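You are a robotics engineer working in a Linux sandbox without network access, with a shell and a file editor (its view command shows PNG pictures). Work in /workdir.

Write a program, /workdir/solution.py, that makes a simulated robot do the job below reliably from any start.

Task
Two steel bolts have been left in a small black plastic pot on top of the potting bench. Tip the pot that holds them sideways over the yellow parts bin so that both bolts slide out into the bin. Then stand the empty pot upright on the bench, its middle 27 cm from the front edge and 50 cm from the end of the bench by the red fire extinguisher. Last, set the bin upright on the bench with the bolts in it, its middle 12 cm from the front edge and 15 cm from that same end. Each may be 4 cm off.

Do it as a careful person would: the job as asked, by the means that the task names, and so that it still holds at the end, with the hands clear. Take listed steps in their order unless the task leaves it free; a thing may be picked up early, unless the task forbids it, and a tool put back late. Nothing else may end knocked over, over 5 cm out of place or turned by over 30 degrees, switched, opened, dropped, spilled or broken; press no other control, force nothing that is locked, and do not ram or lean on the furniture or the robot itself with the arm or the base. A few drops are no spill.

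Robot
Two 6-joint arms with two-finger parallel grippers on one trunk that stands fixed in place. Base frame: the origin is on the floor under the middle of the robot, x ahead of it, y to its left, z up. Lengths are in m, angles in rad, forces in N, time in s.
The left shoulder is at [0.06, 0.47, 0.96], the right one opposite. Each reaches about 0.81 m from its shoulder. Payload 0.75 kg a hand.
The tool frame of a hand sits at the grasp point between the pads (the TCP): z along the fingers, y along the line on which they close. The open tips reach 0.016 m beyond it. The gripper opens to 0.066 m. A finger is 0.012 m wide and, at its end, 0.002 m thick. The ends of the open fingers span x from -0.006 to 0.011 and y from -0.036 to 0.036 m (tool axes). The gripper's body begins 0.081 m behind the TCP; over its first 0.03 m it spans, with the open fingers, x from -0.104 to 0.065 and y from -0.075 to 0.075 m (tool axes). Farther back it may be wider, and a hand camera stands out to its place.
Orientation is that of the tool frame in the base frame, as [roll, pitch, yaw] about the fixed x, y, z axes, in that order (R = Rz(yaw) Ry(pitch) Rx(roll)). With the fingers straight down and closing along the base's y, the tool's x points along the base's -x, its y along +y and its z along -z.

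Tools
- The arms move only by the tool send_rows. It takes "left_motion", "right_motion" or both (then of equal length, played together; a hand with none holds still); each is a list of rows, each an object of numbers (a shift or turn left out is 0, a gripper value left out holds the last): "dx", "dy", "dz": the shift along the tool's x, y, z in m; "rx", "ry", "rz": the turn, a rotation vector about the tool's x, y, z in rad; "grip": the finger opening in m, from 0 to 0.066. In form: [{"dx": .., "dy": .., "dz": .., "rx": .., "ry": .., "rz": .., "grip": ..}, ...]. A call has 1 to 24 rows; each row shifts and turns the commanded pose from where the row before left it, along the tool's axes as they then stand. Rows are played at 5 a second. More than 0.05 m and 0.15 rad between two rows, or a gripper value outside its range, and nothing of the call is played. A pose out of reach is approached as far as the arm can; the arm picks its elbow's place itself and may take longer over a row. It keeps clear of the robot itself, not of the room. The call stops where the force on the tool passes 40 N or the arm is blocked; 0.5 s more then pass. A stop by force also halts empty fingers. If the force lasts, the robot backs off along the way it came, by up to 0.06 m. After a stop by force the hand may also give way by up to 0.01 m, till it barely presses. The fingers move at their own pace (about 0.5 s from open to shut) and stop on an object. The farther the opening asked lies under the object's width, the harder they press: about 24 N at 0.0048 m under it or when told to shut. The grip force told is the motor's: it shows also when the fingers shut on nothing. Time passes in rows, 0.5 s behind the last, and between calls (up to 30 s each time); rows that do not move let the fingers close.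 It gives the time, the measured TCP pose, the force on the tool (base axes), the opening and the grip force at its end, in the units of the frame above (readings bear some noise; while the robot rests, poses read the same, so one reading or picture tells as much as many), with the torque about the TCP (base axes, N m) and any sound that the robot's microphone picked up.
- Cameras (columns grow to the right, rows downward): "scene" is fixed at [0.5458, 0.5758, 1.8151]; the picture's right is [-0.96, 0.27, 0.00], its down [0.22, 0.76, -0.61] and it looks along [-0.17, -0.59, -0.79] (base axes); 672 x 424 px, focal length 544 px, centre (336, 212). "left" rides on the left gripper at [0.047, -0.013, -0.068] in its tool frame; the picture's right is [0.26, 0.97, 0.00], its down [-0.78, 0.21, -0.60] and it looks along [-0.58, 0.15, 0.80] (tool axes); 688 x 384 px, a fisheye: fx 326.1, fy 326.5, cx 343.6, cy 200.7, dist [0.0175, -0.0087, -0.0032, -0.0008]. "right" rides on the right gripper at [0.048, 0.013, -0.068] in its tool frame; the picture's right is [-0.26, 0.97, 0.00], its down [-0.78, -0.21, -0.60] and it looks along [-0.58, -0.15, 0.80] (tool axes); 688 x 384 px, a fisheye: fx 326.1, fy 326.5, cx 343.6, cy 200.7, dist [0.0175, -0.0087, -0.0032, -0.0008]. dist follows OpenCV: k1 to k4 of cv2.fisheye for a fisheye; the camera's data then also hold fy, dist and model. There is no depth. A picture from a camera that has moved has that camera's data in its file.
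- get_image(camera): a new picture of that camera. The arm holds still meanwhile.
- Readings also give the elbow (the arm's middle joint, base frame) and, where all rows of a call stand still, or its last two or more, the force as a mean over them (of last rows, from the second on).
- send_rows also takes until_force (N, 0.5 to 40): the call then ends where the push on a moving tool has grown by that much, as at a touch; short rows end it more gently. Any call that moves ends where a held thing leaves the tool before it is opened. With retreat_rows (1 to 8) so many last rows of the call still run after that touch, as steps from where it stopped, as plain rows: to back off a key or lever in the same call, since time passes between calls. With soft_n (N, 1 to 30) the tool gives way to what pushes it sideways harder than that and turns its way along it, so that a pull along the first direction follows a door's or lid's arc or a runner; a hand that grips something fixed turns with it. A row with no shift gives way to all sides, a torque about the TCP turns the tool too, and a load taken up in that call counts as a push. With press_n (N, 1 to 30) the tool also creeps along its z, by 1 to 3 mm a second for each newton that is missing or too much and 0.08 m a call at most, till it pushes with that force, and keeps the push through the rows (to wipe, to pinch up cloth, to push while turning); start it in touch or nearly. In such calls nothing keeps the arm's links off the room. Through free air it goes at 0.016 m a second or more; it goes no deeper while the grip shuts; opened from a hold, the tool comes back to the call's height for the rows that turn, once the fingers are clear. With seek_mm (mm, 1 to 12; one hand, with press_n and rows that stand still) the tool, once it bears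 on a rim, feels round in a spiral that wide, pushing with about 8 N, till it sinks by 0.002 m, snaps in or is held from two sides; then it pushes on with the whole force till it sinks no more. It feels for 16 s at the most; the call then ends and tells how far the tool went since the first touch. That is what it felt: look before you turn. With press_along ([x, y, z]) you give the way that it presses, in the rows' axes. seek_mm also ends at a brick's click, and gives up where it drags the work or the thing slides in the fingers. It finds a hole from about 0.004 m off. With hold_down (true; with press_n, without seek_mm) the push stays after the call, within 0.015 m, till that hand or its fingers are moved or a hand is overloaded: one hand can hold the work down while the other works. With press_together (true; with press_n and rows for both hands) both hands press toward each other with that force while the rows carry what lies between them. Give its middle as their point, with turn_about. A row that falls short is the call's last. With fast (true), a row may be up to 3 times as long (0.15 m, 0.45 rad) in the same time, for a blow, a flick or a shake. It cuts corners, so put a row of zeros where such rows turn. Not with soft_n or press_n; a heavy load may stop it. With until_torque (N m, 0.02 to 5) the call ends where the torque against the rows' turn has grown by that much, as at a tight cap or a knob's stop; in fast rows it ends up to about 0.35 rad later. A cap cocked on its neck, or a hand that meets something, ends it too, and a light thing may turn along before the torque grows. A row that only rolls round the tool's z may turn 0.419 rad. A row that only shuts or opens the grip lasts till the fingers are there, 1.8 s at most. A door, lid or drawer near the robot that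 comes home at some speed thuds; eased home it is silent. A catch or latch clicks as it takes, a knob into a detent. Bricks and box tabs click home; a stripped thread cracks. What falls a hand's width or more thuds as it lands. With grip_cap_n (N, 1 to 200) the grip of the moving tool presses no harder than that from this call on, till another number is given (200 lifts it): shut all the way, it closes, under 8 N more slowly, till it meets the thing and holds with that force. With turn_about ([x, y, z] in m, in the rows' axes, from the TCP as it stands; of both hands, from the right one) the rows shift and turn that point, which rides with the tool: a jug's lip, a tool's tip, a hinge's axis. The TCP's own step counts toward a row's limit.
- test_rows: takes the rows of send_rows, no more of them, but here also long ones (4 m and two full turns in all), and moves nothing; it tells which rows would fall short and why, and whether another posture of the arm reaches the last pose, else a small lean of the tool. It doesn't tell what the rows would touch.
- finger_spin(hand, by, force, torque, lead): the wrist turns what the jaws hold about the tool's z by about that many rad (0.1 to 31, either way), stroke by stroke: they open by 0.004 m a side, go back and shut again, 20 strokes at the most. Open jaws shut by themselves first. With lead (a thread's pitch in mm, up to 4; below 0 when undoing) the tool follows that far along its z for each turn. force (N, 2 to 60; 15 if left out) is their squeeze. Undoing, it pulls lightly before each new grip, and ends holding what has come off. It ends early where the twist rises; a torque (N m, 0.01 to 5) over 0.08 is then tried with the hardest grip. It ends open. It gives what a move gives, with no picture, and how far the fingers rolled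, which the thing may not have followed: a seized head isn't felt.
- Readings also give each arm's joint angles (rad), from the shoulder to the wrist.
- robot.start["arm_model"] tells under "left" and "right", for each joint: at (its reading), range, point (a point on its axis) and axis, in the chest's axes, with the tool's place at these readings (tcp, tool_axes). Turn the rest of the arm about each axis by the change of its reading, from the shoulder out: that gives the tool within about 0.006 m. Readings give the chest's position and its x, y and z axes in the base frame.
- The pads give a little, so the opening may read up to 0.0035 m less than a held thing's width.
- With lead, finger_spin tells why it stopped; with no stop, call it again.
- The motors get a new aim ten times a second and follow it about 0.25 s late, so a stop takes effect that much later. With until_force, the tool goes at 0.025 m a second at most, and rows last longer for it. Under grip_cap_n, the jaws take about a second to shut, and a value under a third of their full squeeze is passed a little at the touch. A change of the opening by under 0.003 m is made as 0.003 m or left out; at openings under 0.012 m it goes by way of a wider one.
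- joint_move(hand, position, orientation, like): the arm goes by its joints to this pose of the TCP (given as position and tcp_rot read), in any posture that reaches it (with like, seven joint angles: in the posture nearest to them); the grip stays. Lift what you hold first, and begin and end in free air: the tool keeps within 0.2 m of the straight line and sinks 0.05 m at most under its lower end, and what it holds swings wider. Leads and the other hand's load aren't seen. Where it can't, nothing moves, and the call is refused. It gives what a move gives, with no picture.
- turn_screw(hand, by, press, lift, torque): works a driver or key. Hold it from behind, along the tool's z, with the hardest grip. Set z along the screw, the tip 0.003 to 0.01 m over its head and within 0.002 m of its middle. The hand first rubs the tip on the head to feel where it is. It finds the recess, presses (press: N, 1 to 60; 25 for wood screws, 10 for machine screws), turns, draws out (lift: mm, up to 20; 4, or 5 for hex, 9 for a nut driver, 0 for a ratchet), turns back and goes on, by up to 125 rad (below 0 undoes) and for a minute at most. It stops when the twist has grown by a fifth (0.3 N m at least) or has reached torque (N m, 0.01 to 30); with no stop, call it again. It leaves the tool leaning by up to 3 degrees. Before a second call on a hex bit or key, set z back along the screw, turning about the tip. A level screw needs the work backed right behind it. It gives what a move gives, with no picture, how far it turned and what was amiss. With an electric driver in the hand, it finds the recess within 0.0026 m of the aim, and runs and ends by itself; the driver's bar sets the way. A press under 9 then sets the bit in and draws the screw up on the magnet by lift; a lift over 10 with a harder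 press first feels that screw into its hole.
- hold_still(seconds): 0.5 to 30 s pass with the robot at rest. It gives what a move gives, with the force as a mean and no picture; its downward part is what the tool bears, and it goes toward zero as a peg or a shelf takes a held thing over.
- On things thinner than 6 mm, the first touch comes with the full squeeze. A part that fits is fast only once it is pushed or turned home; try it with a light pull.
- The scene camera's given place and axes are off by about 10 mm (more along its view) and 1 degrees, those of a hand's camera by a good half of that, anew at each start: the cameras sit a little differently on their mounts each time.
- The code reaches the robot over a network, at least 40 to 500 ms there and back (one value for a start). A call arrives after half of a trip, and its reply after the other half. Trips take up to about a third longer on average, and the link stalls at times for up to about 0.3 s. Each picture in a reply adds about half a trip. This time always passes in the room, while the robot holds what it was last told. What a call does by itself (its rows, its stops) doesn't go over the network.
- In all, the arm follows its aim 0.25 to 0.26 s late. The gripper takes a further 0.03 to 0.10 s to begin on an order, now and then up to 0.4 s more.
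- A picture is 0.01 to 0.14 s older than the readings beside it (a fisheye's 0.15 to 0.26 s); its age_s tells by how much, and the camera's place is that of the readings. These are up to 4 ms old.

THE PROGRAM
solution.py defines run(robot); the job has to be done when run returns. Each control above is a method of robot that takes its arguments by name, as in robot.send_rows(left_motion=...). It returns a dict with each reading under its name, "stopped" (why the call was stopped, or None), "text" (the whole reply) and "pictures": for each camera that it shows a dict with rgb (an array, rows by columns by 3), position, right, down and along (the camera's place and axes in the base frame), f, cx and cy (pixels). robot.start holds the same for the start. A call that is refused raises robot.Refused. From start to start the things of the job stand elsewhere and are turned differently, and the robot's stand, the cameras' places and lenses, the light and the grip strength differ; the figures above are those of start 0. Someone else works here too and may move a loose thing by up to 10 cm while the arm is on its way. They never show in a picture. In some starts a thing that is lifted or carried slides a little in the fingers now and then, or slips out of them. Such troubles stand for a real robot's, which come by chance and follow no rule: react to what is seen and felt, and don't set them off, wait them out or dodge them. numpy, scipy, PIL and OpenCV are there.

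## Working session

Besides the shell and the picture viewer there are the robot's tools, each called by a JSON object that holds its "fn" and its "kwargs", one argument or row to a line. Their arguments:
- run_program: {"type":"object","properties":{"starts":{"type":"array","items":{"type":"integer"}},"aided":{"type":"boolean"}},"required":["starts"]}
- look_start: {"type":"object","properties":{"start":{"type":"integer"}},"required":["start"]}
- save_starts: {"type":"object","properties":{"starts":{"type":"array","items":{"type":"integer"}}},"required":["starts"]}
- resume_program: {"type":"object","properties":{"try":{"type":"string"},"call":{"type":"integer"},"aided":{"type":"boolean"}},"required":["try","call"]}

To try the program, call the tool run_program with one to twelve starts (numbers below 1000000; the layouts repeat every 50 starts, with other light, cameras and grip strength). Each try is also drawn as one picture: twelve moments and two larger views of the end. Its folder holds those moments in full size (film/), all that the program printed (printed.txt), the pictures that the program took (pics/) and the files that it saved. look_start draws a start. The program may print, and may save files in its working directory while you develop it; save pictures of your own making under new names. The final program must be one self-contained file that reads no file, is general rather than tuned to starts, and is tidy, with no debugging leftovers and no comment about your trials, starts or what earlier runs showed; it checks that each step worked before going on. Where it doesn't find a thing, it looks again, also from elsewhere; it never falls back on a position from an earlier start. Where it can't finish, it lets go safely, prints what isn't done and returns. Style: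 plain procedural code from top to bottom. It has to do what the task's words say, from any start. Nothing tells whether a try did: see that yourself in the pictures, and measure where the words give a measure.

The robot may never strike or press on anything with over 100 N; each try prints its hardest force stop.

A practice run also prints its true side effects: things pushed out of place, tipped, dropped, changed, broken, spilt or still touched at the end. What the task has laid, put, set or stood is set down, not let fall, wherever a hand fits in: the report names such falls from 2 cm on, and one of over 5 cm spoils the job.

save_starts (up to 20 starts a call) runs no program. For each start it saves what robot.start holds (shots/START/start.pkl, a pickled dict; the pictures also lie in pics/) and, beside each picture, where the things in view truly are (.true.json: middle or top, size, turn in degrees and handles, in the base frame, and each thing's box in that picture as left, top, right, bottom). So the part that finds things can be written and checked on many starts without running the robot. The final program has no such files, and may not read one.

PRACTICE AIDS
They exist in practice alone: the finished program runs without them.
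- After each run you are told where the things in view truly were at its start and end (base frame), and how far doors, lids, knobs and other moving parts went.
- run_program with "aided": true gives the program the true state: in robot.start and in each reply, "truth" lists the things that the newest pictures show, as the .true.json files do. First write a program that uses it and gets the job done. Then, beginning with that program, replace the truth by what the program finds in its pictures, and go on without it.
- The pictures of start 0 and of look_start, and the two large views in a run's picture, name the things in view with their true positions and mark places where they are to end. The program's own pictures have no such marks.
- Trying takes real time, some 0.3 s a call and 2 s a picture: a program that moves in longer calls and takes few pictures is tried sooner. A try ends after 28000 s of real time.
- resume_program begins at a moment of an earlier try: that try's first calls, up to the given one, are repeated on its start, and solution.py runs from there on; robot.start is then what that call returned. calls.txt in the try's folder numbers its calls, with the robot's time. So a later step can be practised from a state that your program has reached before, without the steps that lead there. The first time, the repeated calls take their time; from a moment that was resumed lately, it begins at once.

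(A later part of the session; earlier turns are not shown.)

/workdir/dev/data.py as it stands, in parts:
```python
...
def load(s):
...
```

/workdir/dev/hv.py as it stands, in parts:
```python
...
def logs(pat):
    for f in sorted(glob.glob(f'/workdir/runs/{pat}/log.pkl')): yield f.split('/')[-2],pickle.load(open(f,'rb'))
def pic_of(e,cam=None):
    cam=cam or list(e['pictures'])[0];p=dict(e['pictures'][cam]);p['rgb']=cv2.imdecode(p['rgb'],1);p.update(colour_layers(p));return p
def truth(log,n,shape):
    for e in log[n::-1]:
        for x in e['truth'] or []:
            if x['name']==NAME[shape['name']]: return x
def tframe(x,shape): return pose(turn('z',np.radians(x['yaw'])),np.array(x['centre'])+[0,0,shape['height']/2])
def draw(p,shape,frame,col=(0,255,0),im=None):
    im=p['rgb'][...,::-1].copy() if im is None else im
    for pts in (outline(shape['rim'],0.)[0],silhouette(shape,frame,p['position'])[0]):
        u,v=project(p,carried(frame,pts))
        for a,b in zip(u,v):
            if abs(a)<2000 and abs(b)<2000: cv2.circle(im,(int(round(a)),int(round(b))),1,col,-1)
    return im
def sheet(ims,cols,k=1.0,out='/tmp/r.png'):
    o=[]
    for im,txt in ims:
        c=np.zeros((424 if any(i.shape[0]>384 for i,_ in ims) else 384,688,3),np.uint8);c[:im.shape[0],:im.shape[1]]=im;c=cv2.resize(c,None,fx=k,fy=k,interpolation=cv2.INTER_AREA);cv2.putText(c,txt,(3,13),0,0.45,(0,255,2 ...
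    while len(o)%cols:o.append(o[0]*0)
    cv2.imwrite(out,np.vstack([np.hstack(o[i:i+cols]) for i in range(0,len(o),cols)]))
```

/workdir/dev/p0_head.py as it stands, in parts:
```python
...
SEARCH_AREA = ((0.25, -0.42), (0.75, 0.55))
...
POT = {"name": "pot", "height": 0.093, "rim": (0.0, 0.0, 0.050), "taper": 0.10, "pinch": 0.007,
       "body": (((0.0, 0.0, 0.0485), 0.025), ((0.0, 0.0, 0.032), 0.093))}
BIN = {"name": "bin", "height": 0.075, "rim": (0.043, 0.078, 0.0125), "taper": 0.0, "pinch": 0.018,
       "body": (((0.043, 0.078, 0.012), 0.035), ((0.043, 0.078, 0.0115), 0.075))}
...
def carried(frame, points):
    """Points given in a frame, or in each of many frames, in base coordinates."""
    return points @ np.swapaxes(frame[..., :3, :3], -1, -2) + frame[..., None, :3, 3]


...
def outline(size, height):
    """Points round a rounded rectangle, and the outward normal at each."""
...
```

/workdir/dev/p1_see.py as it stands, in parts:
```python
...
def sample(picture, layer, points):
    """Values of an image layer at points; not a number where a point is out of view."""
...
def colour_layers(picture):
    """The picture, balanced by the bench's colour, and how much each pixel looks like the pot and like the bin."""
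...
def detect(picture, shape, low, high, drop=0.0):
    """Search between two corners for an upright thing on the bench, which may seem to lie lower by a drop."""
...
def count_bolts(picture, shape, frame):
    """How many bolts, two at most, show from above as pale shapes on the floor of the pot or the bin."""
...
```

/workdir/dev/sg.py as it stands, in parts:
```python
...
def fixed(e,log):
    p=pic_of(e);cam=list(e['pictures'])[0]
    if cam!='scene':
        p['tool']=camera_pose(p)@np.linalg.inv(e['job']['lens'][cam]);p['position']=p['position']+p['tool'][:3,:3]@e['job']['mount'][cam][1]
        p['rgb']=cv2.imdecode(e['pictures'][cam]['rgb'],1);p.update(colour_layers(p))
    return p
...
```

```bash
cd /workdir/dev; cat p3_main.py; cat dbg.py; cat build.sh
```

```text
# ---------------------------------------------------------------- finding the bench and the things

def look_down(job, hands, spot, height, headings=np.arange(12) * np.pi / 6):
    """A picture from above a spot, as straight down as one of the hands can manage; None if neither reaches."""
    views = (((26, 42), 0.0), ((48,), 0.035), ((56,), 0.08), ((64,), 0.13))
    for (slants, short), hand in itertools.product(views, hands):
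        arm = job["arms"][hand]
        joints = inverse(arm, job["aim"][hand])[0]
        options = []
        for heading, slant in itertools.product(headings, np.radians(slants)):
            rotation = turn("z", heading) @ turn("y", -slant) @ turn("x", np.pi)
            eye = np.append(spot, BENCH_HEIGHT + height) - short * level(heading)
            tool = pose(rotation, eye - rotation @ job["lens"][hand][:3, 3])
            value = min(ease(arm, tool[None]), 0.25)
            if value > 0.1:
                options.append((value - 0.3 * slant - 0.02 * np.abs(inverse(arm, tool)[0] - joints).max(), tool))
        if options:
            call_up(job, hand, max(options, key=lambda option: option[0])[1])
            return snap(job, hand)
    return None


def overview(job):
    """What the scene camera shows clearly with both arms out of the way: the bench's corner, the pot, the bin."""
    park(job, HANDS)
    picture = snap(job, "scene")
    found = {shape["name"]: detect(picture, shape, *SEARCH_AREA) for shape in (POT, BIN)}
    found["corner"] = find_corner(picture, *CORNER_AREA)
    return {name: value for name, (value, share) in found.items() if share > 0.45}


def measure_corner(job):
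    """Find the bench's front right corner with the right hand's camera."""
    low, high = np.array(CORNER_AREA)
    spots = [low + part * (high - low) for part in ([0.5, 0.5], [0.5, 0.8], [0.8, 0.4], [0.3, 0.3])]
    if "corner" in job["view"]:
        spots.insert(0, job["view"]["corner"])
    for spot in spots:
        for _ in range(3):
            picture = look_down(job, ["right"], spot + 0.02, 0.23, np.radians(np.arange(15, 76, 10)))
            corner, share = (None, 0.0) if picture is None else find_corner(picture, spot - 0.13, spot + 0.13)
            if share < 0.6:
                break
            if np.linalg.norm(corner - spot) < 0.035:
                job["corner"] = corner
                return
            spot = corner
    raise Unfinished("the bench's corner by the fire extinguisher wasn't found")


def measure_thing(job, shape):
    """Find the pot or the bin with a hand's camera: where it was last seen, or else anywhere on the bench."""
    name = shape["name"]
    spots = [known[name][:2, 3] for known in (job["view"], job) if name in known]
    spots += [job["corner"] + [x, y] for x in (0.14, 0.3) for y in (0.55, 0.35, 0.15)]
    for spot in spots:
        for _ in range(3):
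            hands = HANDS if spot[1] > -0.08 else HANDS[::-1]
            picture = look_down(job, hands, spot, 0.29)
            low = np.maximum(spot - 0.16, job["corner"])
            frame, share = (None, 0.0) if picture is None else detect(picture, shape, low, spot + 0.16)
            if share < 0.45:
                break
            if np.linalg.norm(frame[:2, 3] - spot) < 0.045:
                job[name] = standing(shape, frame[:2, 3], bearing(frame[:3, 0]))
                job["bolts"][name] = count_bolts(picture, shape, frame)
                return
            spot = frame[:2, 3]
    raise Unfinished(f"the {name} wasn't found standing on the bench")


def displacement(shape, first, second):
    """How far apart two poses of a standing thing are, counting a turn of the bin by its ends."""
    spin = wrapped(2 * (bearing(first[:3, 0]) - bearing(second[:3, 0]))) / 2
    return np.linalg.norm(first[:2, 3] - second[:2, 3]) + shape["rim"][1] * abs(spin)


def take_stock(job, handled):
    """Measure the things just handled and any others that have moved, till the scene camera shows all at rest."""
    for _ in range(4):
        before, job["view"] = job["view"], overview(job)
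        for shape in (BIN, POT):
            old, new = before.get(shape["name"]), job["view"].get(shape["name"])
            if shape not in handled and old is not None and (new is None or displacement(shape, old, new) > 0.012):
                handled = handled + [shape]
        if not handled:
            return
        for shape in handled:
            measure_thing(job, shape)
        handled = []


def goal(job, shape, place):
    """Where a thing is to stand: by the hands' measures, averaged with the scene camera's where it has one."""
    name, view = shape["name"], job["view"]
    if name in view and "corner" in view:
        difference = job[name][:2, 3] - job["corner"] - (view[name][:2, 3] - view["corner"])
        if np.linalg.norm(difference) < 0.035:
            return job["corner"] + place + difference / 2
    return job["corner"] + place


def misplacement(job, shape, place):
    return np.linalg.norm(job[shape["name"]][:2, 3] - goal(job, shape, place))


# ---------------------------------------------------------------- taking up and setting down

def sight(job, hand, shape, allowance):
    """Correct the pose of the thing under the hand from the hand's picture."""
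    name = shape["name"]
    old = job[name]
    frame, share = find_again(snap(job, hand), shape, old)
    if share < 0.3 or displacement(shape, old, frame) > allowance:
        raise Setback(f"the {name} isn't where it was")
    spin = wrapped(2 * (bearing(frame[:3, 0]) - bearing(old[:3, 0]))) / 2 if shape is BIN else 0.0
    job[name] = standing(shape, frame[:2, 3], bearing(old[:3, 0]) + spin)
    job[name][2, 3] += np.clip(frame[2, 3] - job[name][2, 3], -0.028, 0.028)


def take(job, hand, shape, hold):
    """Come down on a thing's wall with open fingers, looking on the way, and pinch it."""
    name = shape["name"]
    call_up(job, hand, raised(job[name] @ hold, HOVER))
    offset = np.zeros(3)
    stages = ((0.06, 0.035), (0.022, 0.022), (0.0, 0.015)) if shape is POT else ((0.065, 0.04), (0.0, 0.03))
    for height, allowance in stages:
        sight(job, hand, shape, allowance)
        target = raised(job[name] @ hold, height)
        follow(job, hand, shifted(target, offset), stride=0.02)
        offset = home_in(job, hand, target, 0.006 if height > 0.03 else 0.003)
    job["load"] = {"hand": hand, "shape": shape, "hold": hold}
    set_grip(job, hand, 0.0)


def lift(job, hand, height):
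    """Raise what the hand holds by a height. Gives how far the arm hangs below its aim."""
    target = raised(measured(job, hand), height)
    follow(job, hand, raised(job["aim"][hand], height + 0.015), stride=0.02)
    return max(home_in(job, hand, target, 0.008, 1)[2], 0.0)


def check_hold(job):
    """Measure how the pot sits in the fingers."""
    hold, share = find_held_pot(snap(job, "left"), job["load"]["hold"])
    if share > 0.3 and abs(np.linalg.norm(hold[:2, 3]) - POT["rim"][2]) < 0.022:
        job["load"]["hold"] = hold
    return job["load"]["hold"]


def release(job, hand):
    job["load"] = None
    set_grip(job, hand, 0.04)
    follow(job, hand, raised(job["aim"][hand], 0.07), stride=0.015)


def set_down(job, hand):
    """Lower what the hand holds till the bench bears it, and let go."""
    free_force = 15.0
    for _ in range(20):
        height = measured(job, hand)[2, 3]
        follow(job, hand, raised(job["aim"][hand], -0.008), stride=0.004)
        sunk, force = height - measured(job, hand)[2, 3], job["reading"][hand + "_contact_force"][2]
        if sunk < 0.003 and force > free_force + 3:
            break
        if sunk > 0.005:
            free_force = force
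    follow(job, hand, raised(job["aim"][hand], 0.008), stride=0.004)
    release(job, hand)


def stand_pot(job, place):
    """Carry the held pot to a place and stand it there upright."""
    hold = job["load"]["hold"]
    for last in (False, True):
        value, frame = pot_stations(job, place, hold, job["aim"]["left"])[0]
        if value <= -1:
            raise Setback("the pot can't be carried to its place")
        path = pot_transit(job, hold, job["aim"]["left"], raised(frame @ hold, CARRY_HEIGHT))
        follow(job, "left", raised(path, np.linspace(0, 0.01, len(path))), stride=0.035, twist=0.12)
        if not last:
            hold = check_hold(job)
    target = raised(frame @ hold, 0.03)
    follow(job, "left", target, stride=0.025)
    home_in(job, "left", target, 0.006)
    set_down(job, "left")


def let_go(job):
    """After a setback: stand down what a hand still holds, and free the fingers."""
    for attempt in range(3):
        try:
            load = job["load"]
            if load and not pinching(job, load["hand"]):
                release(job, load["hand"])
            elif load and load["shape"] is POT and attempt < 2:
                places = [job["pot"][:2, 3], job["corner"] + POT_PLACE, job["corner"] + [0.12, 0.6]]
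                stand_pot(job, max(places, key=lambda place: min(pot_room(job, place), 0.04)))
            elif load:
                set_down(job, load["hand"])
            park(job, HANDS)
            return
        except Setback as trouble:
            print("Setback:", trouble)


# ---------------------------------------------------------------- the steps of the job

def move_bin(job, hands, place):
    """Carry the bin, upright and just above the bench, to a place."""
    (value, hold, frame), hand = max(((plan_bin_move(job, hand, place), hand) for hand in hands),
                                     key=lambda option: option[0][0])
    if value <= 0:
        raise Unfinished("no hand can get a hold on the bin")
    take(job, hand, BIN, hold)
    frame[2, 3] = job["bin"][2, 3]
    sag = lift(job, hand, BIN_LIFT)
    follow(job, hand, slide_path(job["bin"], frame, BIN_LIFT + sag) @ hold, stride=0.025, twist=0.1)
    home_in(job, hand, raised(frame @ hold, BIN_LIFT), 0.006)
    set_down(job, hand)


def make_room(job, place, last_tilt):
    """Move the bin to the middle of the bench if it is out of reach for tipping, or in the pot's way."""
    best = (outlook(job, place, last_tilt), None, None)
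    if best[0] > 0.15:
        return
    for hand, y in itertools.product(HANDS, (-0.06, -0.03, 0.0, 0.03)):
        middle = np.array([job["corner"][0] + 0.115, y])
        value, _, frame = plan_bin_move(job, hand, middle)
        if value > 0:
            value = min(value + 0.1, outlook(dict(job, bin=frame), place, last_tilt)) - 0.03
            best = max(best, (value, hand, middle), key=lambda option: option[0])
    if best[1]:
        move_bin(job, [best[1]], best[2])
        take_stock(job, [BIN])


def check_bin_stays(job):
    """Make sure from the scene camera that the bin, which the pot hides from the hand, hasn't been moved."""
    before = job["view"].get("bin")
    if before is None:
        return
    picture = snap(job, "scene")
    frame, share = detect(picture, BIN, before[:2, 3] - 0.13, before[:2, 3] + 0.13)
    if share > 0.2 and displacement(BIN, before, frame) > 0.018 \
            and match(picture, BIN, frame) > match(picture, BIN, before) + 0.1:
        job["bin"] = standing(BIN, job["bin"][:2, 3] + frame[:2, 3] - before[:2, 3], bearing(frame[:3, 0]))
        raise Setback("the bin has been moved")


def tip_pot(job, sag, last_tilt):
    """Bring the lifted pot over the bin, tip it slowly past the level and tip it back."""
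    hold = check_hold(job)
    value, approach, path = plan_tipping(job, hold, raised(job["aim"]["left"], -sag), last_tilt)
    if value <= 0:
        raise Setback("the pot can't be tipped over the bin with this hold")
    check_bin_stays(job)
    follow(job, "left", raised(approach, sag), stride=0.035, twist=0.12)
    check_bin_stays(job)
    follow(job, "left", raised(path[:3], sag), twist=0.06)
    path = shifted(path, home_in(job, "left", path[2], 0.006))
    check_bin_stays(job)
    follow(job, "left", path[3:], twist=0.035)
    job["reading"] = job["robot"].hold_still(seconds=1.0)
    job["tips"] += 1
    follow(job, "left", path[::-1])


def move_pot(job, last_tilt):
    """Take the pot, tip it over the bin if a tilt is given, and stand it at its place."""
    make_room(job, goal(job, POT, POT_PLACE), last_tilt)
    place = goal(job, POT, POT_PLACE)
    value, hold, frame = plan_pot_move(job, place, last_tilt)
    if value <= 0 or pot_room(job, place) < 0.005:
        raise Unfinished("the left hand can't get the pot to where it has to go")
    job["pot"] = frame
    take(job, "left", POT, hold)
    sag = lift(job, "left", CARRY_HEIGHT)
    if last_tilt:
        tip_pot(job, sag, last_tilt)
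    stand_pot(job, place)


def steps_left(job, tolerance):
    """The steps of the job that the latest measures don't show as done, in their order."""
    done = {TIP: job["tips"] > 0 and job["bolts"]["pot"] == 0,
            STAND: misplacement(job, POT, POT_PLACE) < tolerance,
            SET: misplacement(job, BIN, BIN_PLACE) < tolerance}
    return [step for step in done if not done[step]]


def do_step(job, step):
    """Try a step once, and measure what has come of it."""
    try:
        if step == SET:
            move_bin(job, HANDS[::-1], goal(job, BIN, BIN_PLACE))
        else:
            move_pot(job, np.radians(140 if job["tips"] else 125) if step == TIP else None)
        handled = {TIP: [POT, BIN], STAND: [POT], SET: [BIN]}[step]
    except Setback as trouble:
        print("Setback:", trouble)
        let_go(job)
        handled = [POT, BIN]
    take_stock(job, handled)


def run(robot):
    start = robot.start
    job = {"robot": robot, "reading": start, "load": None, "tips": 0, "bolts": {},
           "arms": {hand: arm_geometry(start, hand) for hand in HANDS},
           "mount": {hand: (0.42, np.zeros(3)) for hand in HANDS}}
    job["aim"] = {hand: measured(job, hand) for hand in HANDS}
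    job["lens"] = {hand: np.linalg.inv(job["aim"][hand]) @ camera_pose(start["pictures"][hand]) for hand in HANDS}
    left = [TIP, STAND, SET]
    try:
        job["view"] = overview(job)
        measure_corner(job)
        take_stock(job, [BIN, POT])
        for attempt in range(10):
            left = steps_left(job, 0.02 if attempt < 6 else 0.03)
            if not left:
                break
            do_step(job, left[0])
        left = steps_left(job, 0.03)
    except (Setback, Unfinished, robot.Refused) as trouble:
        print("Giving up:", trouble)
    let_go(job)
    print("Not done: " + "; ".join(left) if left else "Done: the bolts are in the bin, pot and bin stand at their places.")


# ================= development wrapper =================
import pickle as _pk, sys as _sys, traceback as _tb
_real_run = run
_JOB = {}
_real_snap = snap
def snap(job, camera):
    p = _real_snap(job, camera); _JOB['job'] = job; e = job['robot'].log[-1]
    e['job'] = {k: _pk.loads(_pk.dumps(job[k])) for k in ('mount', 'lens', 'corner', 'pot', 'bin', 'load', 'view', 'bolts') if k in job}
    return p
class _Spy:
    def __init__(s, robot):
        s._r = robot; s.start = robot.start; s.Refused = robot.Refused; s.log = []; s.last = robot.start; s.n = 0; s.seen = {}
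        s.note('start', {}, robot.start)
    def note(s, name, kw, r):
        if 'clock' in r: s.last = r
        stack = [f.name for f in _tb.extract_stack()[:-2] if f.filename.endswith('solution.py')][2:]
        e = dict(n=s.n, name=name, stack=stack, kw={k: (len(v) if isinstance(v, list) and k.endswith('motion') else v) for k, v in kw.items()},
                 reading={k: v for k, v in s.last.items() if k not in ('pictures', 'truth', 'arm_model')}, truth=r.get('truth'), pictures={})
        if 'job' in _JOB: e['aim'] = dict(_JOB['job']['aim'])
        for c, p in r.get('pictures', {}).items():
            e['pictures'][c] = dict(p, rgb=cv2.imencode('.png', p['rgb'])[1])
        s.log.append(e); s.n += 1
        if name != 'get_image':
            odd = r.get('stopped') or (r.get('heard') if 'tip_pot' not in stack else None)
            if odd: print(f'  [{s.n-1} t={s.last["clock"]}]', '>'.join(stack[-4:]), odd[:70])
    def __getattr__(s, name):
        def call(**kw):
            r = getattr(s._r, name)(**kw); s.note(name, kw, r); return r
        return call
def run(robot):
    np.set_printoptions(precision=3, suppress=True, linewidth=200)
    spy = _Spy(robot)
    try: _real_run(spy)
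    finally:
        _pk.dump(spy.log, open('log.pkl', 'wb')); j = _JOB['job']
        print('corner', j.get('corner'), 'tips', j['tips'], 'bolts', j['bolts'])
cd /workdir/dev; cat p0_head.py p1_see.py p2_plan.py p3_main.py $1 > ../solution.py; python -c "exec(open('/workdir/solution.py').read())"
```

```bash
cd /workdir/dev; cat sg.py; echo ------; cat bf.py; echo ------; cat tall.py; echo -----; cat ev.py; ls /workdir/runs | tail -40
```

```text
exec(open('/workdir/dev/hv.py').read())
def fixed(e,log):
    p=pic_of(e);cam=list(e['pictures'])[0]
    if cam!='scene':
        p['tool']=camera_pose(p)@np.linalg.inv(e['job']['lens'][cam]);p['position']=p['position']+p['tool'][:3,:3]@e['job']['mount'][cam][1]
        p['rgb']=cv2.imdecode(e['pictures'][cam]['rgb'],1);p.update(colour_layers(p))
    return p
if __name__=='__main__':
  for name,log in logs(sys.argv[1]):
    print(name)
    for e in log:
        if e['name']=='get_image' and 'left' in e['pictures']:
            p=fixed(e,log);t=tframe(truth(log,e['n'],POT),POT)
            if 'sight' in e['stack'] and 'move_bin' not in e['stack']:
                old=e['job']['pot'];f,s=find_again(p,POT,old)
                if f is None: print('none');continue
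                print('   sight',e['n'],'toolz',p['tool'][2,3].round(3),'err',(f[:3,3]-t[:3,3])*1000,'lean',np.degrees(f[:2,2]).round(1),'share',round(s,2),'mount',e['job']['mount']['left'][1]*1000)
            if 'check_hold' in e['stack']:
                h,s=find_held_pot(p,e['job']['load']['hold']);x=truth(log,e['n'],POT)
                print('   hold',e['n'],'r',np.linalg.norm(h[:2,3]).round(4),'depth',-h[2,3].round(4),'share',round(s,2),'w',e['reading']['left_gripper_width'],'tilt est',np.degrees(np.arccos((p['tool']@np.linalg.inv(h))[2,2])).round(0),'true',x['tilt'])
        if 'set_grip' in e['stack'] and 'take' in e['stack'] and 'move_bin' not in e['stack']: print('   pinch z',e['reading']['left_position'][2],'w',e['reading']['left_gripper_width'],'tilt',truth(log,e['n'],POT)['tilt'])
------
__name__='x'
exec(open('/workdir/dev/sg.py').read())
for name,log in logs(sys.argv[1]):
    out=[]
    for e,e2 in zip(log,log[1:]):
        if e['name']=='get_image' and 'measure_thing' in e['stack']:
            p=fixed(e,log);spot=p['position'][:2]
            for shape in (POT,BIN):
                t=tframe(truth(log,e['n'],shape),shape)
                if np.linalg.norm(t[:2,3]-spot)>0.1: continue
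                f,s=detect(p,shape,spot-.16,spot+.16)
                if f is None: continue
                tipped=any('tip_pot' in q['stack'] and q['name']=='hold_still' for q in log[:e['n']])
                c=count_bolts(p,shape,f);want=2*(tipped==(shape is BIN))
                out.append(f"{shape['name']}{c}"+('' if c==want else f'(!{e["n"]})'))
    print(name,*out)
------
__name__='x'
exec(open('/workdir/dev/sg.py').read())
exec(open('/workdir/dev/ev.py').read().split('if len(sys.argv)')[0])
from multiprocessing import Pool
def prep(e,gain):
    cam=list(e['pictures'])[0];p=dict(e['pictures'][cam]);p['rgb']=np.clip(cv2.imdecode(p['rgb'],1)*np.array(gain),0,255)
    if cam!='scene':
        p['tool']=camera_pose(p)@np.linalg.inv(e['job']['lens'][cam]);p['position']=p['position']+p['tool'][:3,:3]@e['job']['mount'][cam][1]
    p['w']=bench_colour(p,np.float32(p['rgb']));p.update(colour_layers(p));return p
def one(a):
    f,gain=a;name=f.split('/')[-2];log=pickle.load(open(f,'rb'));c=true_corner(log);out=[]
    for e in log:
        if e['name']!='get_image': continue
        st=e['stack'];p=prep(e,gain)
        def add(kind,err,share): out.append((kind,name,e['n'],float(err),float(share),p['w']))
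        if 'measure_corner' in st and c is not None:
            if np.linalg.norm(p['position'][:2]-c)<.07: k,s=find_corner(p,c-.13,c+.13);add('corner',np.linalg.norm(k-c),s)
        elif 'measure_thing' in st:
            for sh in (POT,BIN):
                t=tframe(truth(log,e['n'],sh),sh)
                if np.linalg.norm(t[:2,3]-p['position'][:2])<.05:
                    k,s=detect(p,sh,t[:2,3]-.16,t[:2,3]+.16);add('look'+sh['name'],1 if k is None else np.linalg.norm((k-t)[:2,3]),s)
        elif 'sight' in st:
            sh=BIN if 'move_bin' in st else POT;t=tframe(truth(log,e['n'],sh),sh)
            k,s=find_again(p,sh,e['job'][sh['name']]);add('sight'+sh['name'],np.linalg.norm((k-t)[:2,3]),s)
        elif 'check_hold' in st: add('hold',0,find_held_pot(p,e['job']['load']['hold'])[1])
        elif 'overview' in st and e['n']<3:
            for sh in (POT,BIN):
                t=tframe(truth(log,e['n'],sh),sh);k,s=detect(p,sh,*SEARCH_AREA);add('scene'+sh['name'],1 if k is None else np.linalg.norm((k-t)[:2,3]),s)
    return out
__name__='__main__'
files=sorted(glob.glob(f'/workdir/runs/{sys.argv[1]}/log.pkl'))
import __main__;__main__.one=one;one.__module__='__main__'
for gain in eval(sys.argv[2]):
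    with Pool(4) as pool: R=sum(pool.map(one,[(f,gain) for f in files]),[])
    print('gain',gain);W=np.array([r[5] for r in R]);w=1-W[:,2]/W[:,0];print(' warmth',np.percentile(w,[0,1,50,99,100]),'red',np.percentile(W[:,0],[0,1,50,99,100]))
    for kind in sorted({r[0] for r in R}):
        Q=[r for r in R if r[0]==kind];e=np.array([r[3] for r in Q]);s=np.array([r[4] for r in Q]);lo=min(Q,key=lambda r:r[4]);hi=max(Q,key=lambda r:r[3])
        print(f'  {kind:9s} n{len(Q):4d} err mean {e.mean()*1000:.1f} max {e.max()*1000:.0f} {hi[1:3]} share mean {s.mean():.2f} p5 {np.percentile(s,5):.2f} min {s.min():.2f} {lo[1:3]}')
-----
__name__='x'
exec(open('/workdir/dev/sg.py').read())
def true_corner(log):
    for e in log:
        for x in e['truth'] or []:
            if x['name']=='funnel': return np.round(np.array(x['centre'][:2])-[.28,.79],2)
if len(sys.argv)>1:
  for name,log in logs(sys.argv[1]):
    c=true_corner(log);j=[e['job'] for e in log if 'job' in e][-1]
    P,B=(np.array(truth(log,len(log)-1,s)['centre'][:2]) for s in (POT,BIN))
    ep,eb=P-c-POT_PLACE,B-c-BIN_PLACE
    v=j['view'].get('corner')
    print(name,'pot',(ep*1000).round(),'bin',(eb*1000).round(),'corner err',((j['corner']-c)*1000).round(),'scene',None if v is None else ((v-c)*1000).round(),'BAD'*int(max(np.linalg.norm(ep),np.linalg.norm(eb))>.03))
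011_start3
011_start31
011_start34
011_start45
011_start6
011_start8
012_start45
012_start6
013_start0
013_start22
013_start24
013_start3
013_start31
013_start52
013_start67
013_start71
014_start10
014_start11
014_start12
014_start13
014_start14
014_start22
014_start24
014_start31
014_start4
014_start5
014_start7
014_start9
015_start15
015_start16
015_start17
015_start18
015_start19
015_start20
015_start23
015_start25
015_start26
015_start27
015_start4
015_start5
```

```bash
cd /workdir/dev; cat hv.py; echo -----; cat lv.py; ls
```

```text
import pickle,glob,sys
exec(open('/workdir/dev/p0_head.py').read()+open('/workdir/dev/p1_see.py').read())
np.set_printoptions(precision=3,suppress=True,linewidth=220)
NAME={'pot':'nursery pot','bin':'parts bin'}
def logs(pat):
    for f in sorted(glob.glob(f'/workdir/runs/{pat}/log.pkl')): yield f.split('/')[-2],pickle.load(open(f,'rb'))
def pic_of(e,cam=None):
    cam=cam or list(e['pictures'])[0];p=dict(e['pictures'][cam]);p['rgb']=cv2.imdecode(p['rgb'],1);p.update(colour_layers(p));return p
def truth(log,n,shape):
    for e in log[n::-1]:
        for x in e['truth'] or []:
            if x['name']==NAME[shape['name']]: return x
def tframe(x,shape): return pose(turn('z',np.radians(x['yaw'])),np.array(x['centre'])+[0,0,shape['height']/2])
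def draw(p,shape,frame,col=(0,255,0),im=None):
    im=p['rgb'][...,::-1].copy() if im is None else im
    for pts in (outline(shape['rim'],0.)[0],silhouette(shape,frame,p['position'])[0]):
        u,v=project(p,carried(frame,pts))
        for a,b in zip(u,v):
            if abs(a)<2000 and abs(b)<2000: cv2.circle(im,(int(round(a)),int(round(b))),1,col,-1)
    return im
def sheet(ims,cols,k=1.0,out='/tmp/r.png'):
    o=[]
    for im,txt in ims:
        c=np.zeros((424 if any(i.shape[0]>384 for i,_ in ims) else 384,688,3),np.uint8);c[:im.shape[0],:im.shape[1]]=im;c=cv2.resize(c,None,fx=k,fy=k,interpolation=cv2.INTER_AREA);cv2.putText(c,txt,(3,13),0,0.45,(0,255,255),1);o.append(c)
    while len(o)%cols:o.append(o[0]*0)
    cv2.imwrite(out,np.vstack([np.hstack(o[i:i+cols]) for i in range(0,len(o),cols)]))
-----
import sys,pickle,numpy as np
exec(open('/workdir/dev/p0_head.py').read())
np.set_printoptions(precision=3,suppress=True,linewidth=200)
log=pickle.load(open(f'/workdir/runs/{sys.argv[1]}/log.pkl','rb'));a,b=int(sys.argv[2]),int(sys.argv[3]);h=sys.argv[4] if len(sys.argv)>4 else 'left';nm='nursery pot' if len(sys.argv)<6 else 'parts bin'
for e in log[a:b]:
    if e['name']=='get_image': print(e['n'],'img',list(e['pictures']));continue
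    T=measured(e,h);t=[x for x in e['truth'] or [] if x['name']==nm];bl=[x['centre'] for x in e['truth'] or [] if 'bolt' in x['name']]
    s=''
    if t: x=t[0];s=f"c {np.array(x['centre'])} inhand {(np.linalg.inv(T)@np.r_[x['centre'],1])[:3]} tilt {x['tilt']} foot {x['foot_top_z'][0]}"
    print(e['n'],e['reading']['clock'],'>'.join(e['stack'][-3:-1])[:22],list(e['kw'].values())[:1],'z',T[2,3],'w',e['reading'][h+'_gripper_width'],s,'boltz',[b[2] for b in bl])
aided.py
bf.py
build.sh
collar.py
data.py
dbg.py
ev.py
exp1.py
exp2.py
gv.py
hv.py
kin.py
lv.py
mont.py
p0_head.py
p1_see.py
p2_plan.py
p3_main.py
rect.py
rect2.py
rect3.py
sg.py
study.py
study2.py
t1.py
t10.py
t2.py
t3.py
t4.py
t5.py
t6.py
t7.py
t8.py
t9.py
tall.py
tplan.py
tsee.py
z.py
```

```bash
cd /workdir/dev; cat > /tmp/a.py <<'E'
__name__='x'
exec(open('/workdir/dev/sg.py').read())
ims=[]
for name,log in logs('01[345]*'):
    e=[e for e in log if e['name']=='get_image'][0]
    p=pic_of(e)
    fu=[x for x in e['truth'] if x['name']=='funnel']
    t=tframe(truth(log,e['n'],POT),POT)
    f,s=detect(p,POT,*SEARCH_AREA)
    def col(c,r=0.025):
        pts=np.array(c)+outline((0,0,r),0.)[0]
        v=sample(p,p['rgb'],pts);return np.nanmedian(v,0).round()
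    print(name,'pot',col(f[:3,3]),'funnel',col(fu[0]['centre']) if fu else None,'err',(np.linalg.norm((f-t)[:2,3])*1000).round(),round(s,2))
E
python /tmp/a.py; python bf.py '01[45]*'
```

```text
013_start0 pot [23. 24. 23.] funnel [nan nan nan] err 20.0 0.75
013_start22 pot [25. 25. 26.] funnel [nan nan nan] err 10.0 0.62
013_start24 pot [26. 30. 31.] funnel [ 73.  99. 147.] err 15.0 0.92
013_start3 pot [23. 22. 23.] funnel [nan nan nan] err 18.0 0.77
013_start31 pot [33. 33. 34.] funnel [ 75.  98. 150.] err 9.0 0.81
013_start52 pot [21. 23. 23.] funnel [139. 121. 113.] err 21.0 0.77
013_start67 pot [18. 19. 24.] funnel [nan nan nan] err 18.0 0.65
013_start71 pot [16. 18. 23.] funnel [nan nan nan] err 13.0 0.62
014_start10 pot [25. 26. 26.] funnel [69. 75. 99.] err 22.0 0.79
014_start11 pot [31. 32. 33.] funnel [nan nan nan] err 30.0 1.0
014_start12 pot [ 68.  94. 158.] funnel [ 63.  86. 113.] err 253.0 0.65
014_start13 pot [48. 49. 49.] funnel [nan nan nan] err 28.0 0.67
014_start14 pot [17. 17. 18.] funnel [nan nan nan] err 16.0 0.67
014_start22 pot [25. 25. 26.] funnel [nan nan nan] err 10.0 0.62
014_start24 pot [26. 30. 31.] funnel [ 73.  99. 147.] err 15.0 0.92
014_start31 pot [33. 33. 34.] funnel [ 75.  98. 151.] err 9.0 0.81
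014_start4 pot [22. 25. 26.] funnel [ 78. 107. 179.] err 4.0 0.71
014_start5 pot [23. 24. 25.] funnel [60. 58. 57.] err 13.0 0.83
014_start7 pot [26. 26. 27.] funnel [nan nan nan] err 24.0 0.79
014_start9 pot [24. 26. 29.] funnel [nan nan nan] err 33.0 0.79
015_start15 pot [22. 21. 22.] funnel [nan nan nan] err 6.0 0.62
015_start16 pot [15. 15. 15.] funnel [nan nan nan] err 3.0 0.65
015_start17 pot [22. 23. 24.] funnel [nan nan nan] err 18.0 0.69
015_start18 pot [24. 24. 24.] funnel [nan nan nan] err 18.0 0.52
015_start19 pot [18. 18. 17.] funnel [nan nan nan] err 6.0 0.67
015_start20 pot [21. 20. 22.] funnel [nan nan nan] err 33.0 0.56
015_start23 pot [28. 29. 31.] funnel [nan nan nan] err 15.0 0.88
015_start25 pot [25. 26. 26.] funnel [ 84. 109. 127.] err 10.0 0.6
015_start26 pot [31. 33. 34.] funnel [nan nan nan] err 20.0 0.85
015_start27 pot [27. 30. 33.] funnel [ 76. 103. 179.] err 20.0 1.0
015_start4 pot [22. 25. 26.] funnel [ 78. 107. 179.] err 4.0 0.71
015_start5 pot [23. 24. 25.] funnel [60. 58. 57.] err 13.0 0.83
014_start10 bin0 pot2 pot0 bin2 bin2
014_start11 bin0 pot2 pot0 bin2 bin2
014_start12 bin0 pot2 pot0 bin2 bin2
014_start13 bin0 pot1(!11) pot2 bin1(!31) pot0 bin2 bin2
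014_start14 bin0 pot2 bin1(!38) pot0 bin2 bin2
014_start22 bin0 pot2 bin0 pot0 bin2 bin2
014_start24 bin0 pot2 bin0 pot0 bin2 bin2
014_start31 bin0 pot2 bin0 pot0 bin2 bin2
014_start4 bin0 pot2 pot0 bin2 bin2
014_start5 bin0 pot2 pot2 pot2 bin0 pot2 pot2 bin0 pot2 pot2 bin0 pot2 pot2 bin0 pot2 bin0 pot2 pot2 pot2 bin0 pot2 pot2 bin0 pot2 bin0 pot2 pot2 bin0 pot2 pot2 bin0
014_start7 bin0 pot2 pot0 bin2 bin1(!90)
014_start9 bin0 bin0 pot1(!16) pot1(!18) bin0 bin0 bin0 pot2 bin0 bin0 bin0 bin0 bin0 bin0 pot0 bin2 bin1(!145) bin2
015_start15 bin0 pot2 bin0 pot0 bin2 bin2
015_start16 bin0 pot2 pot0 bin2 bin1(!88)
015_start17 bin0 pot2 pot0 bin2 bin2
015_start18 bin0 pot2 pot0 bin2 bin2
015_start19 bin0 pot2 bin0 pot0 bin2 bin2 pot0
015_start20 bin0 pot2 pot0 bin2 bin1(!87)
015_start23 bin0 pot1(!11) pot0 bin2 bin2
015_start25 bin0 pot2 pot0 bin2 bin2
015_start26 bin0 pot2 pot0 bin2 bin2
015_start27 bin0 pot2 pot0 bin1(!54) bin2
015_start4
015_start5 bin0 pot2 pot0 bin2 bin2/tmp/a.py:12: RuntimeWarning: All-NaN slice encountered
  v=sample(p,p['rgb'],pts);return np.nanmedian(v,0).round()
```

```bash
cd /workdir/dev; cat > /tmp/b.py <<'E'
__name__='x'
exec(open('/workdir/dev/sg.py').read())
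ims=[]
for run,n,shape in (('014_start13',31,BIN),('014_start14',38,BIN),('014_start7',90,BIN),('014_start9',145,BIN),('015_start16',88,BIN),('015_start20',87,BIN),('015_start27',54,BIN),('015_start23',11,POT),('014_start13',11,POT)):
    for name,log in logs(run):
        e=log[n];p=fixed(e,log);spot=p['position'][:2]
        f,s=detect(p,shape,spot-.16,spot+.16)
        im=np.uint8(np.clip(p['rgb'],0,255));q=dict(p,rgb=im)
        ims.append((draw(q,shape,f),f'{run} {n} c={count_bolts(p,shape,f)} s={s:.2f}'))
sheet(ims,3,0.9)
E
python /tmp/b.py
```

```text
(no output)
```

View /tmp/r.png

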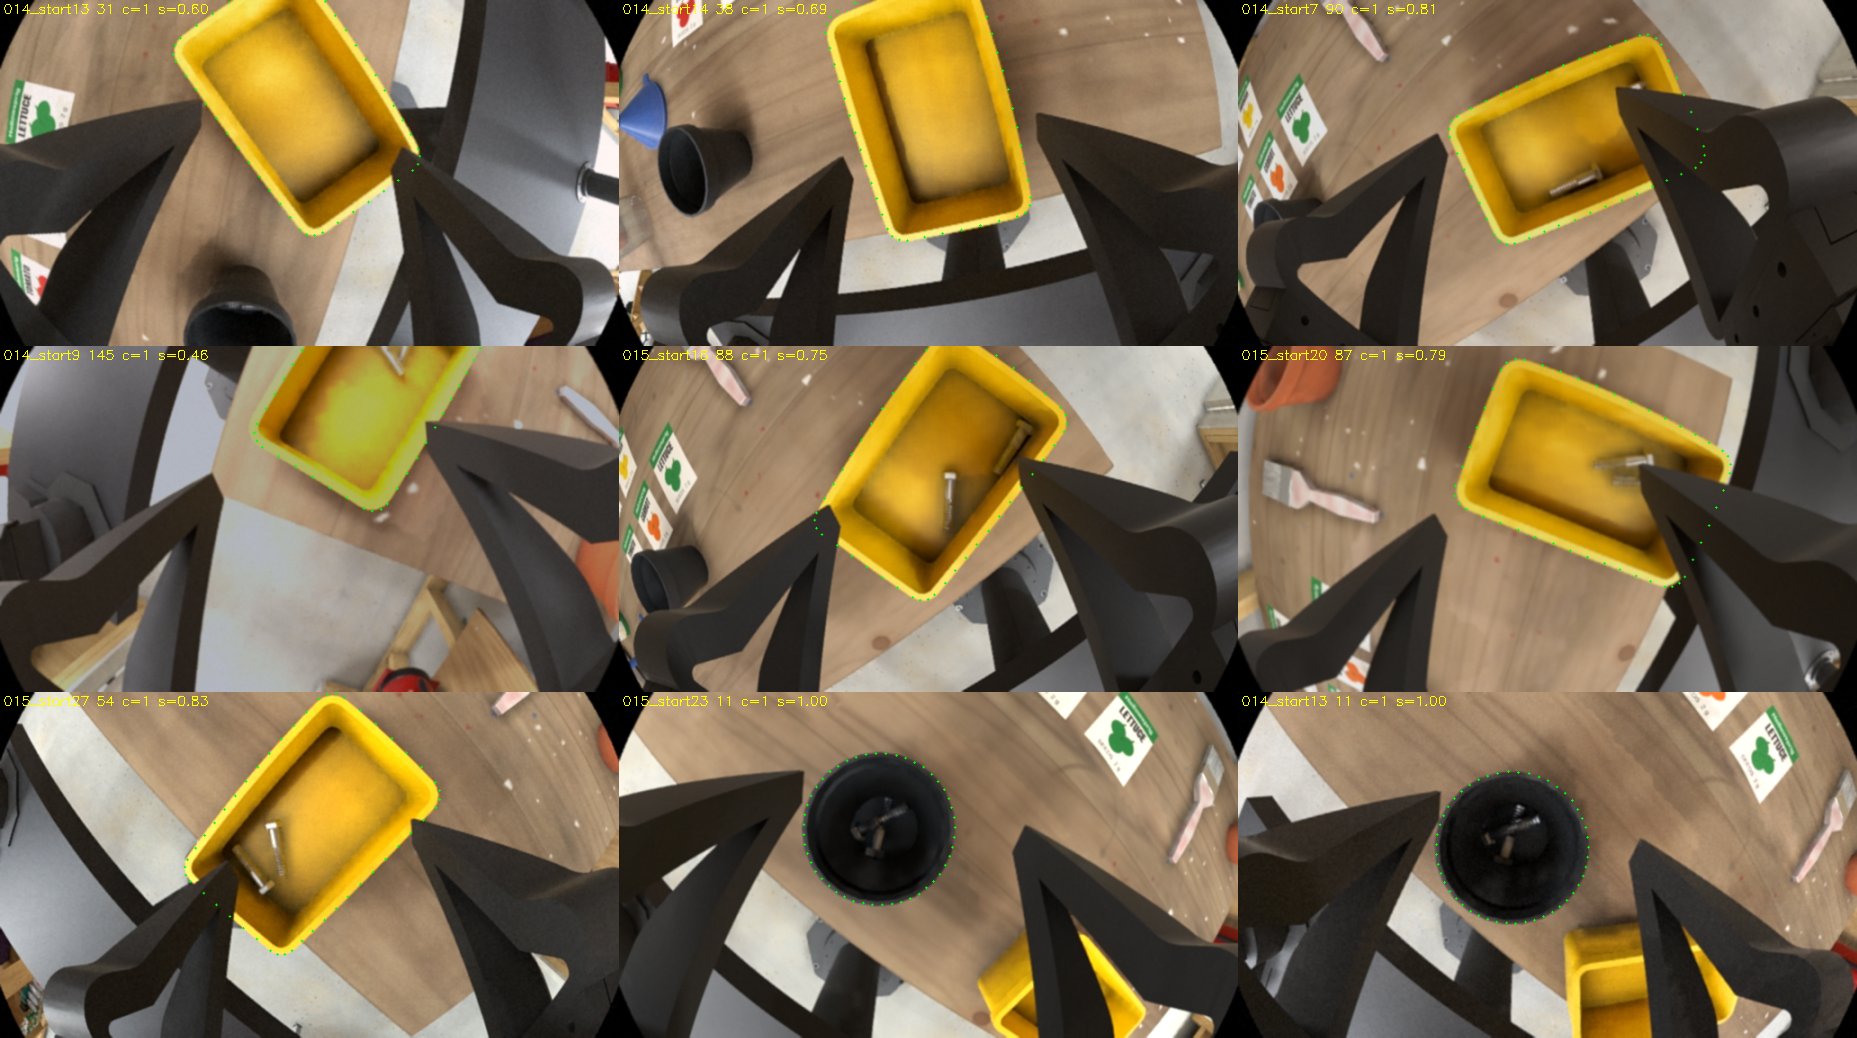

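```bash
cd /workdir/dev; cat > ds.py <<'E'
__name__='x'
exec(open('/workdir/dev/sg.py').read())
D=[]
for name,log in logs(sys.argv[1]):
    for e in log:
        if e['name']=='get_image' and 'measure_thing' in e['stack']:
            p=None
            for shape in (POT,BIN):
                t=tframe(truth(log,e['n'],shape),shape);spot=list(e['pictures'].values())[0]['position'][:2]
                if np.linalg.norm(t[:2,3]-spot)>(0.06 if shape is BIN else 0.14): continue
                p=p or fixed(e,log)
                f,s=detect(p,shape,t[:2,3]-.05,t[:2,3]+.05)
                if f is None or s<.45: continue
                tipped=any('tip_pot' in q['stack'] and q['name']=='hold_still' for q in log[:e['n']])
                q={k:v for k,v in p.items() if k not in('rgb','pot','bin')};q['png']=list(e['pictures'].values())[0]['rgb']
                D.append((name,e['n'],shape['name'],f,2*(tipped==(shape is BIN)),q))
pickle.dump(D,open(sys.argv[2],'wb'));print(len(D))
E
python ds.py '01[2345]*' /tmp/ds.pkl
cat > /tmp/c.py <<'E'
__name__='x'
exec(open('/workdir/dev/sg.py').read())
D=pickle.load(open('/tmp/ds.pkl','rb'))
tiles=[]
for name,n,sh,f,want,q in D:
    if sh!='bin' or want!=2: continue
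    p=dict(q,rgb=cv2.imdecode(q['png'],1));p.update(colour_layers(p))
    x, y = np.meshgrid(np.arange(-0.06, 0.06, 0.001), np.arange(-0.095, 0.095, 0.001))
    floor = carried(f, np.stack([x, y, np.full_like(x, 0.012 - BIN["height"])], -1))
    im=np.uint8(np.clip(np.nan_to_num(sample(p,p['rgb'],floor)),0,255))[...,::-1].copy()
    cv2.putText(im,f'{name[1:3]}_{name[9:]} {n}',(2,10),0,0.35,(255,255,255),1)
    tiles.append(im)
print(len(tiles))
while len(tiles)%15: tiles.append(tiles[0]*0)
cv2.imwrite('/tmp/r.png',np.vstack([np.hstack(tiles[i:i+15]) for i in range(0,len(tiles),15)]))
E
python /tmp/c.py
```

```text
221
63
```

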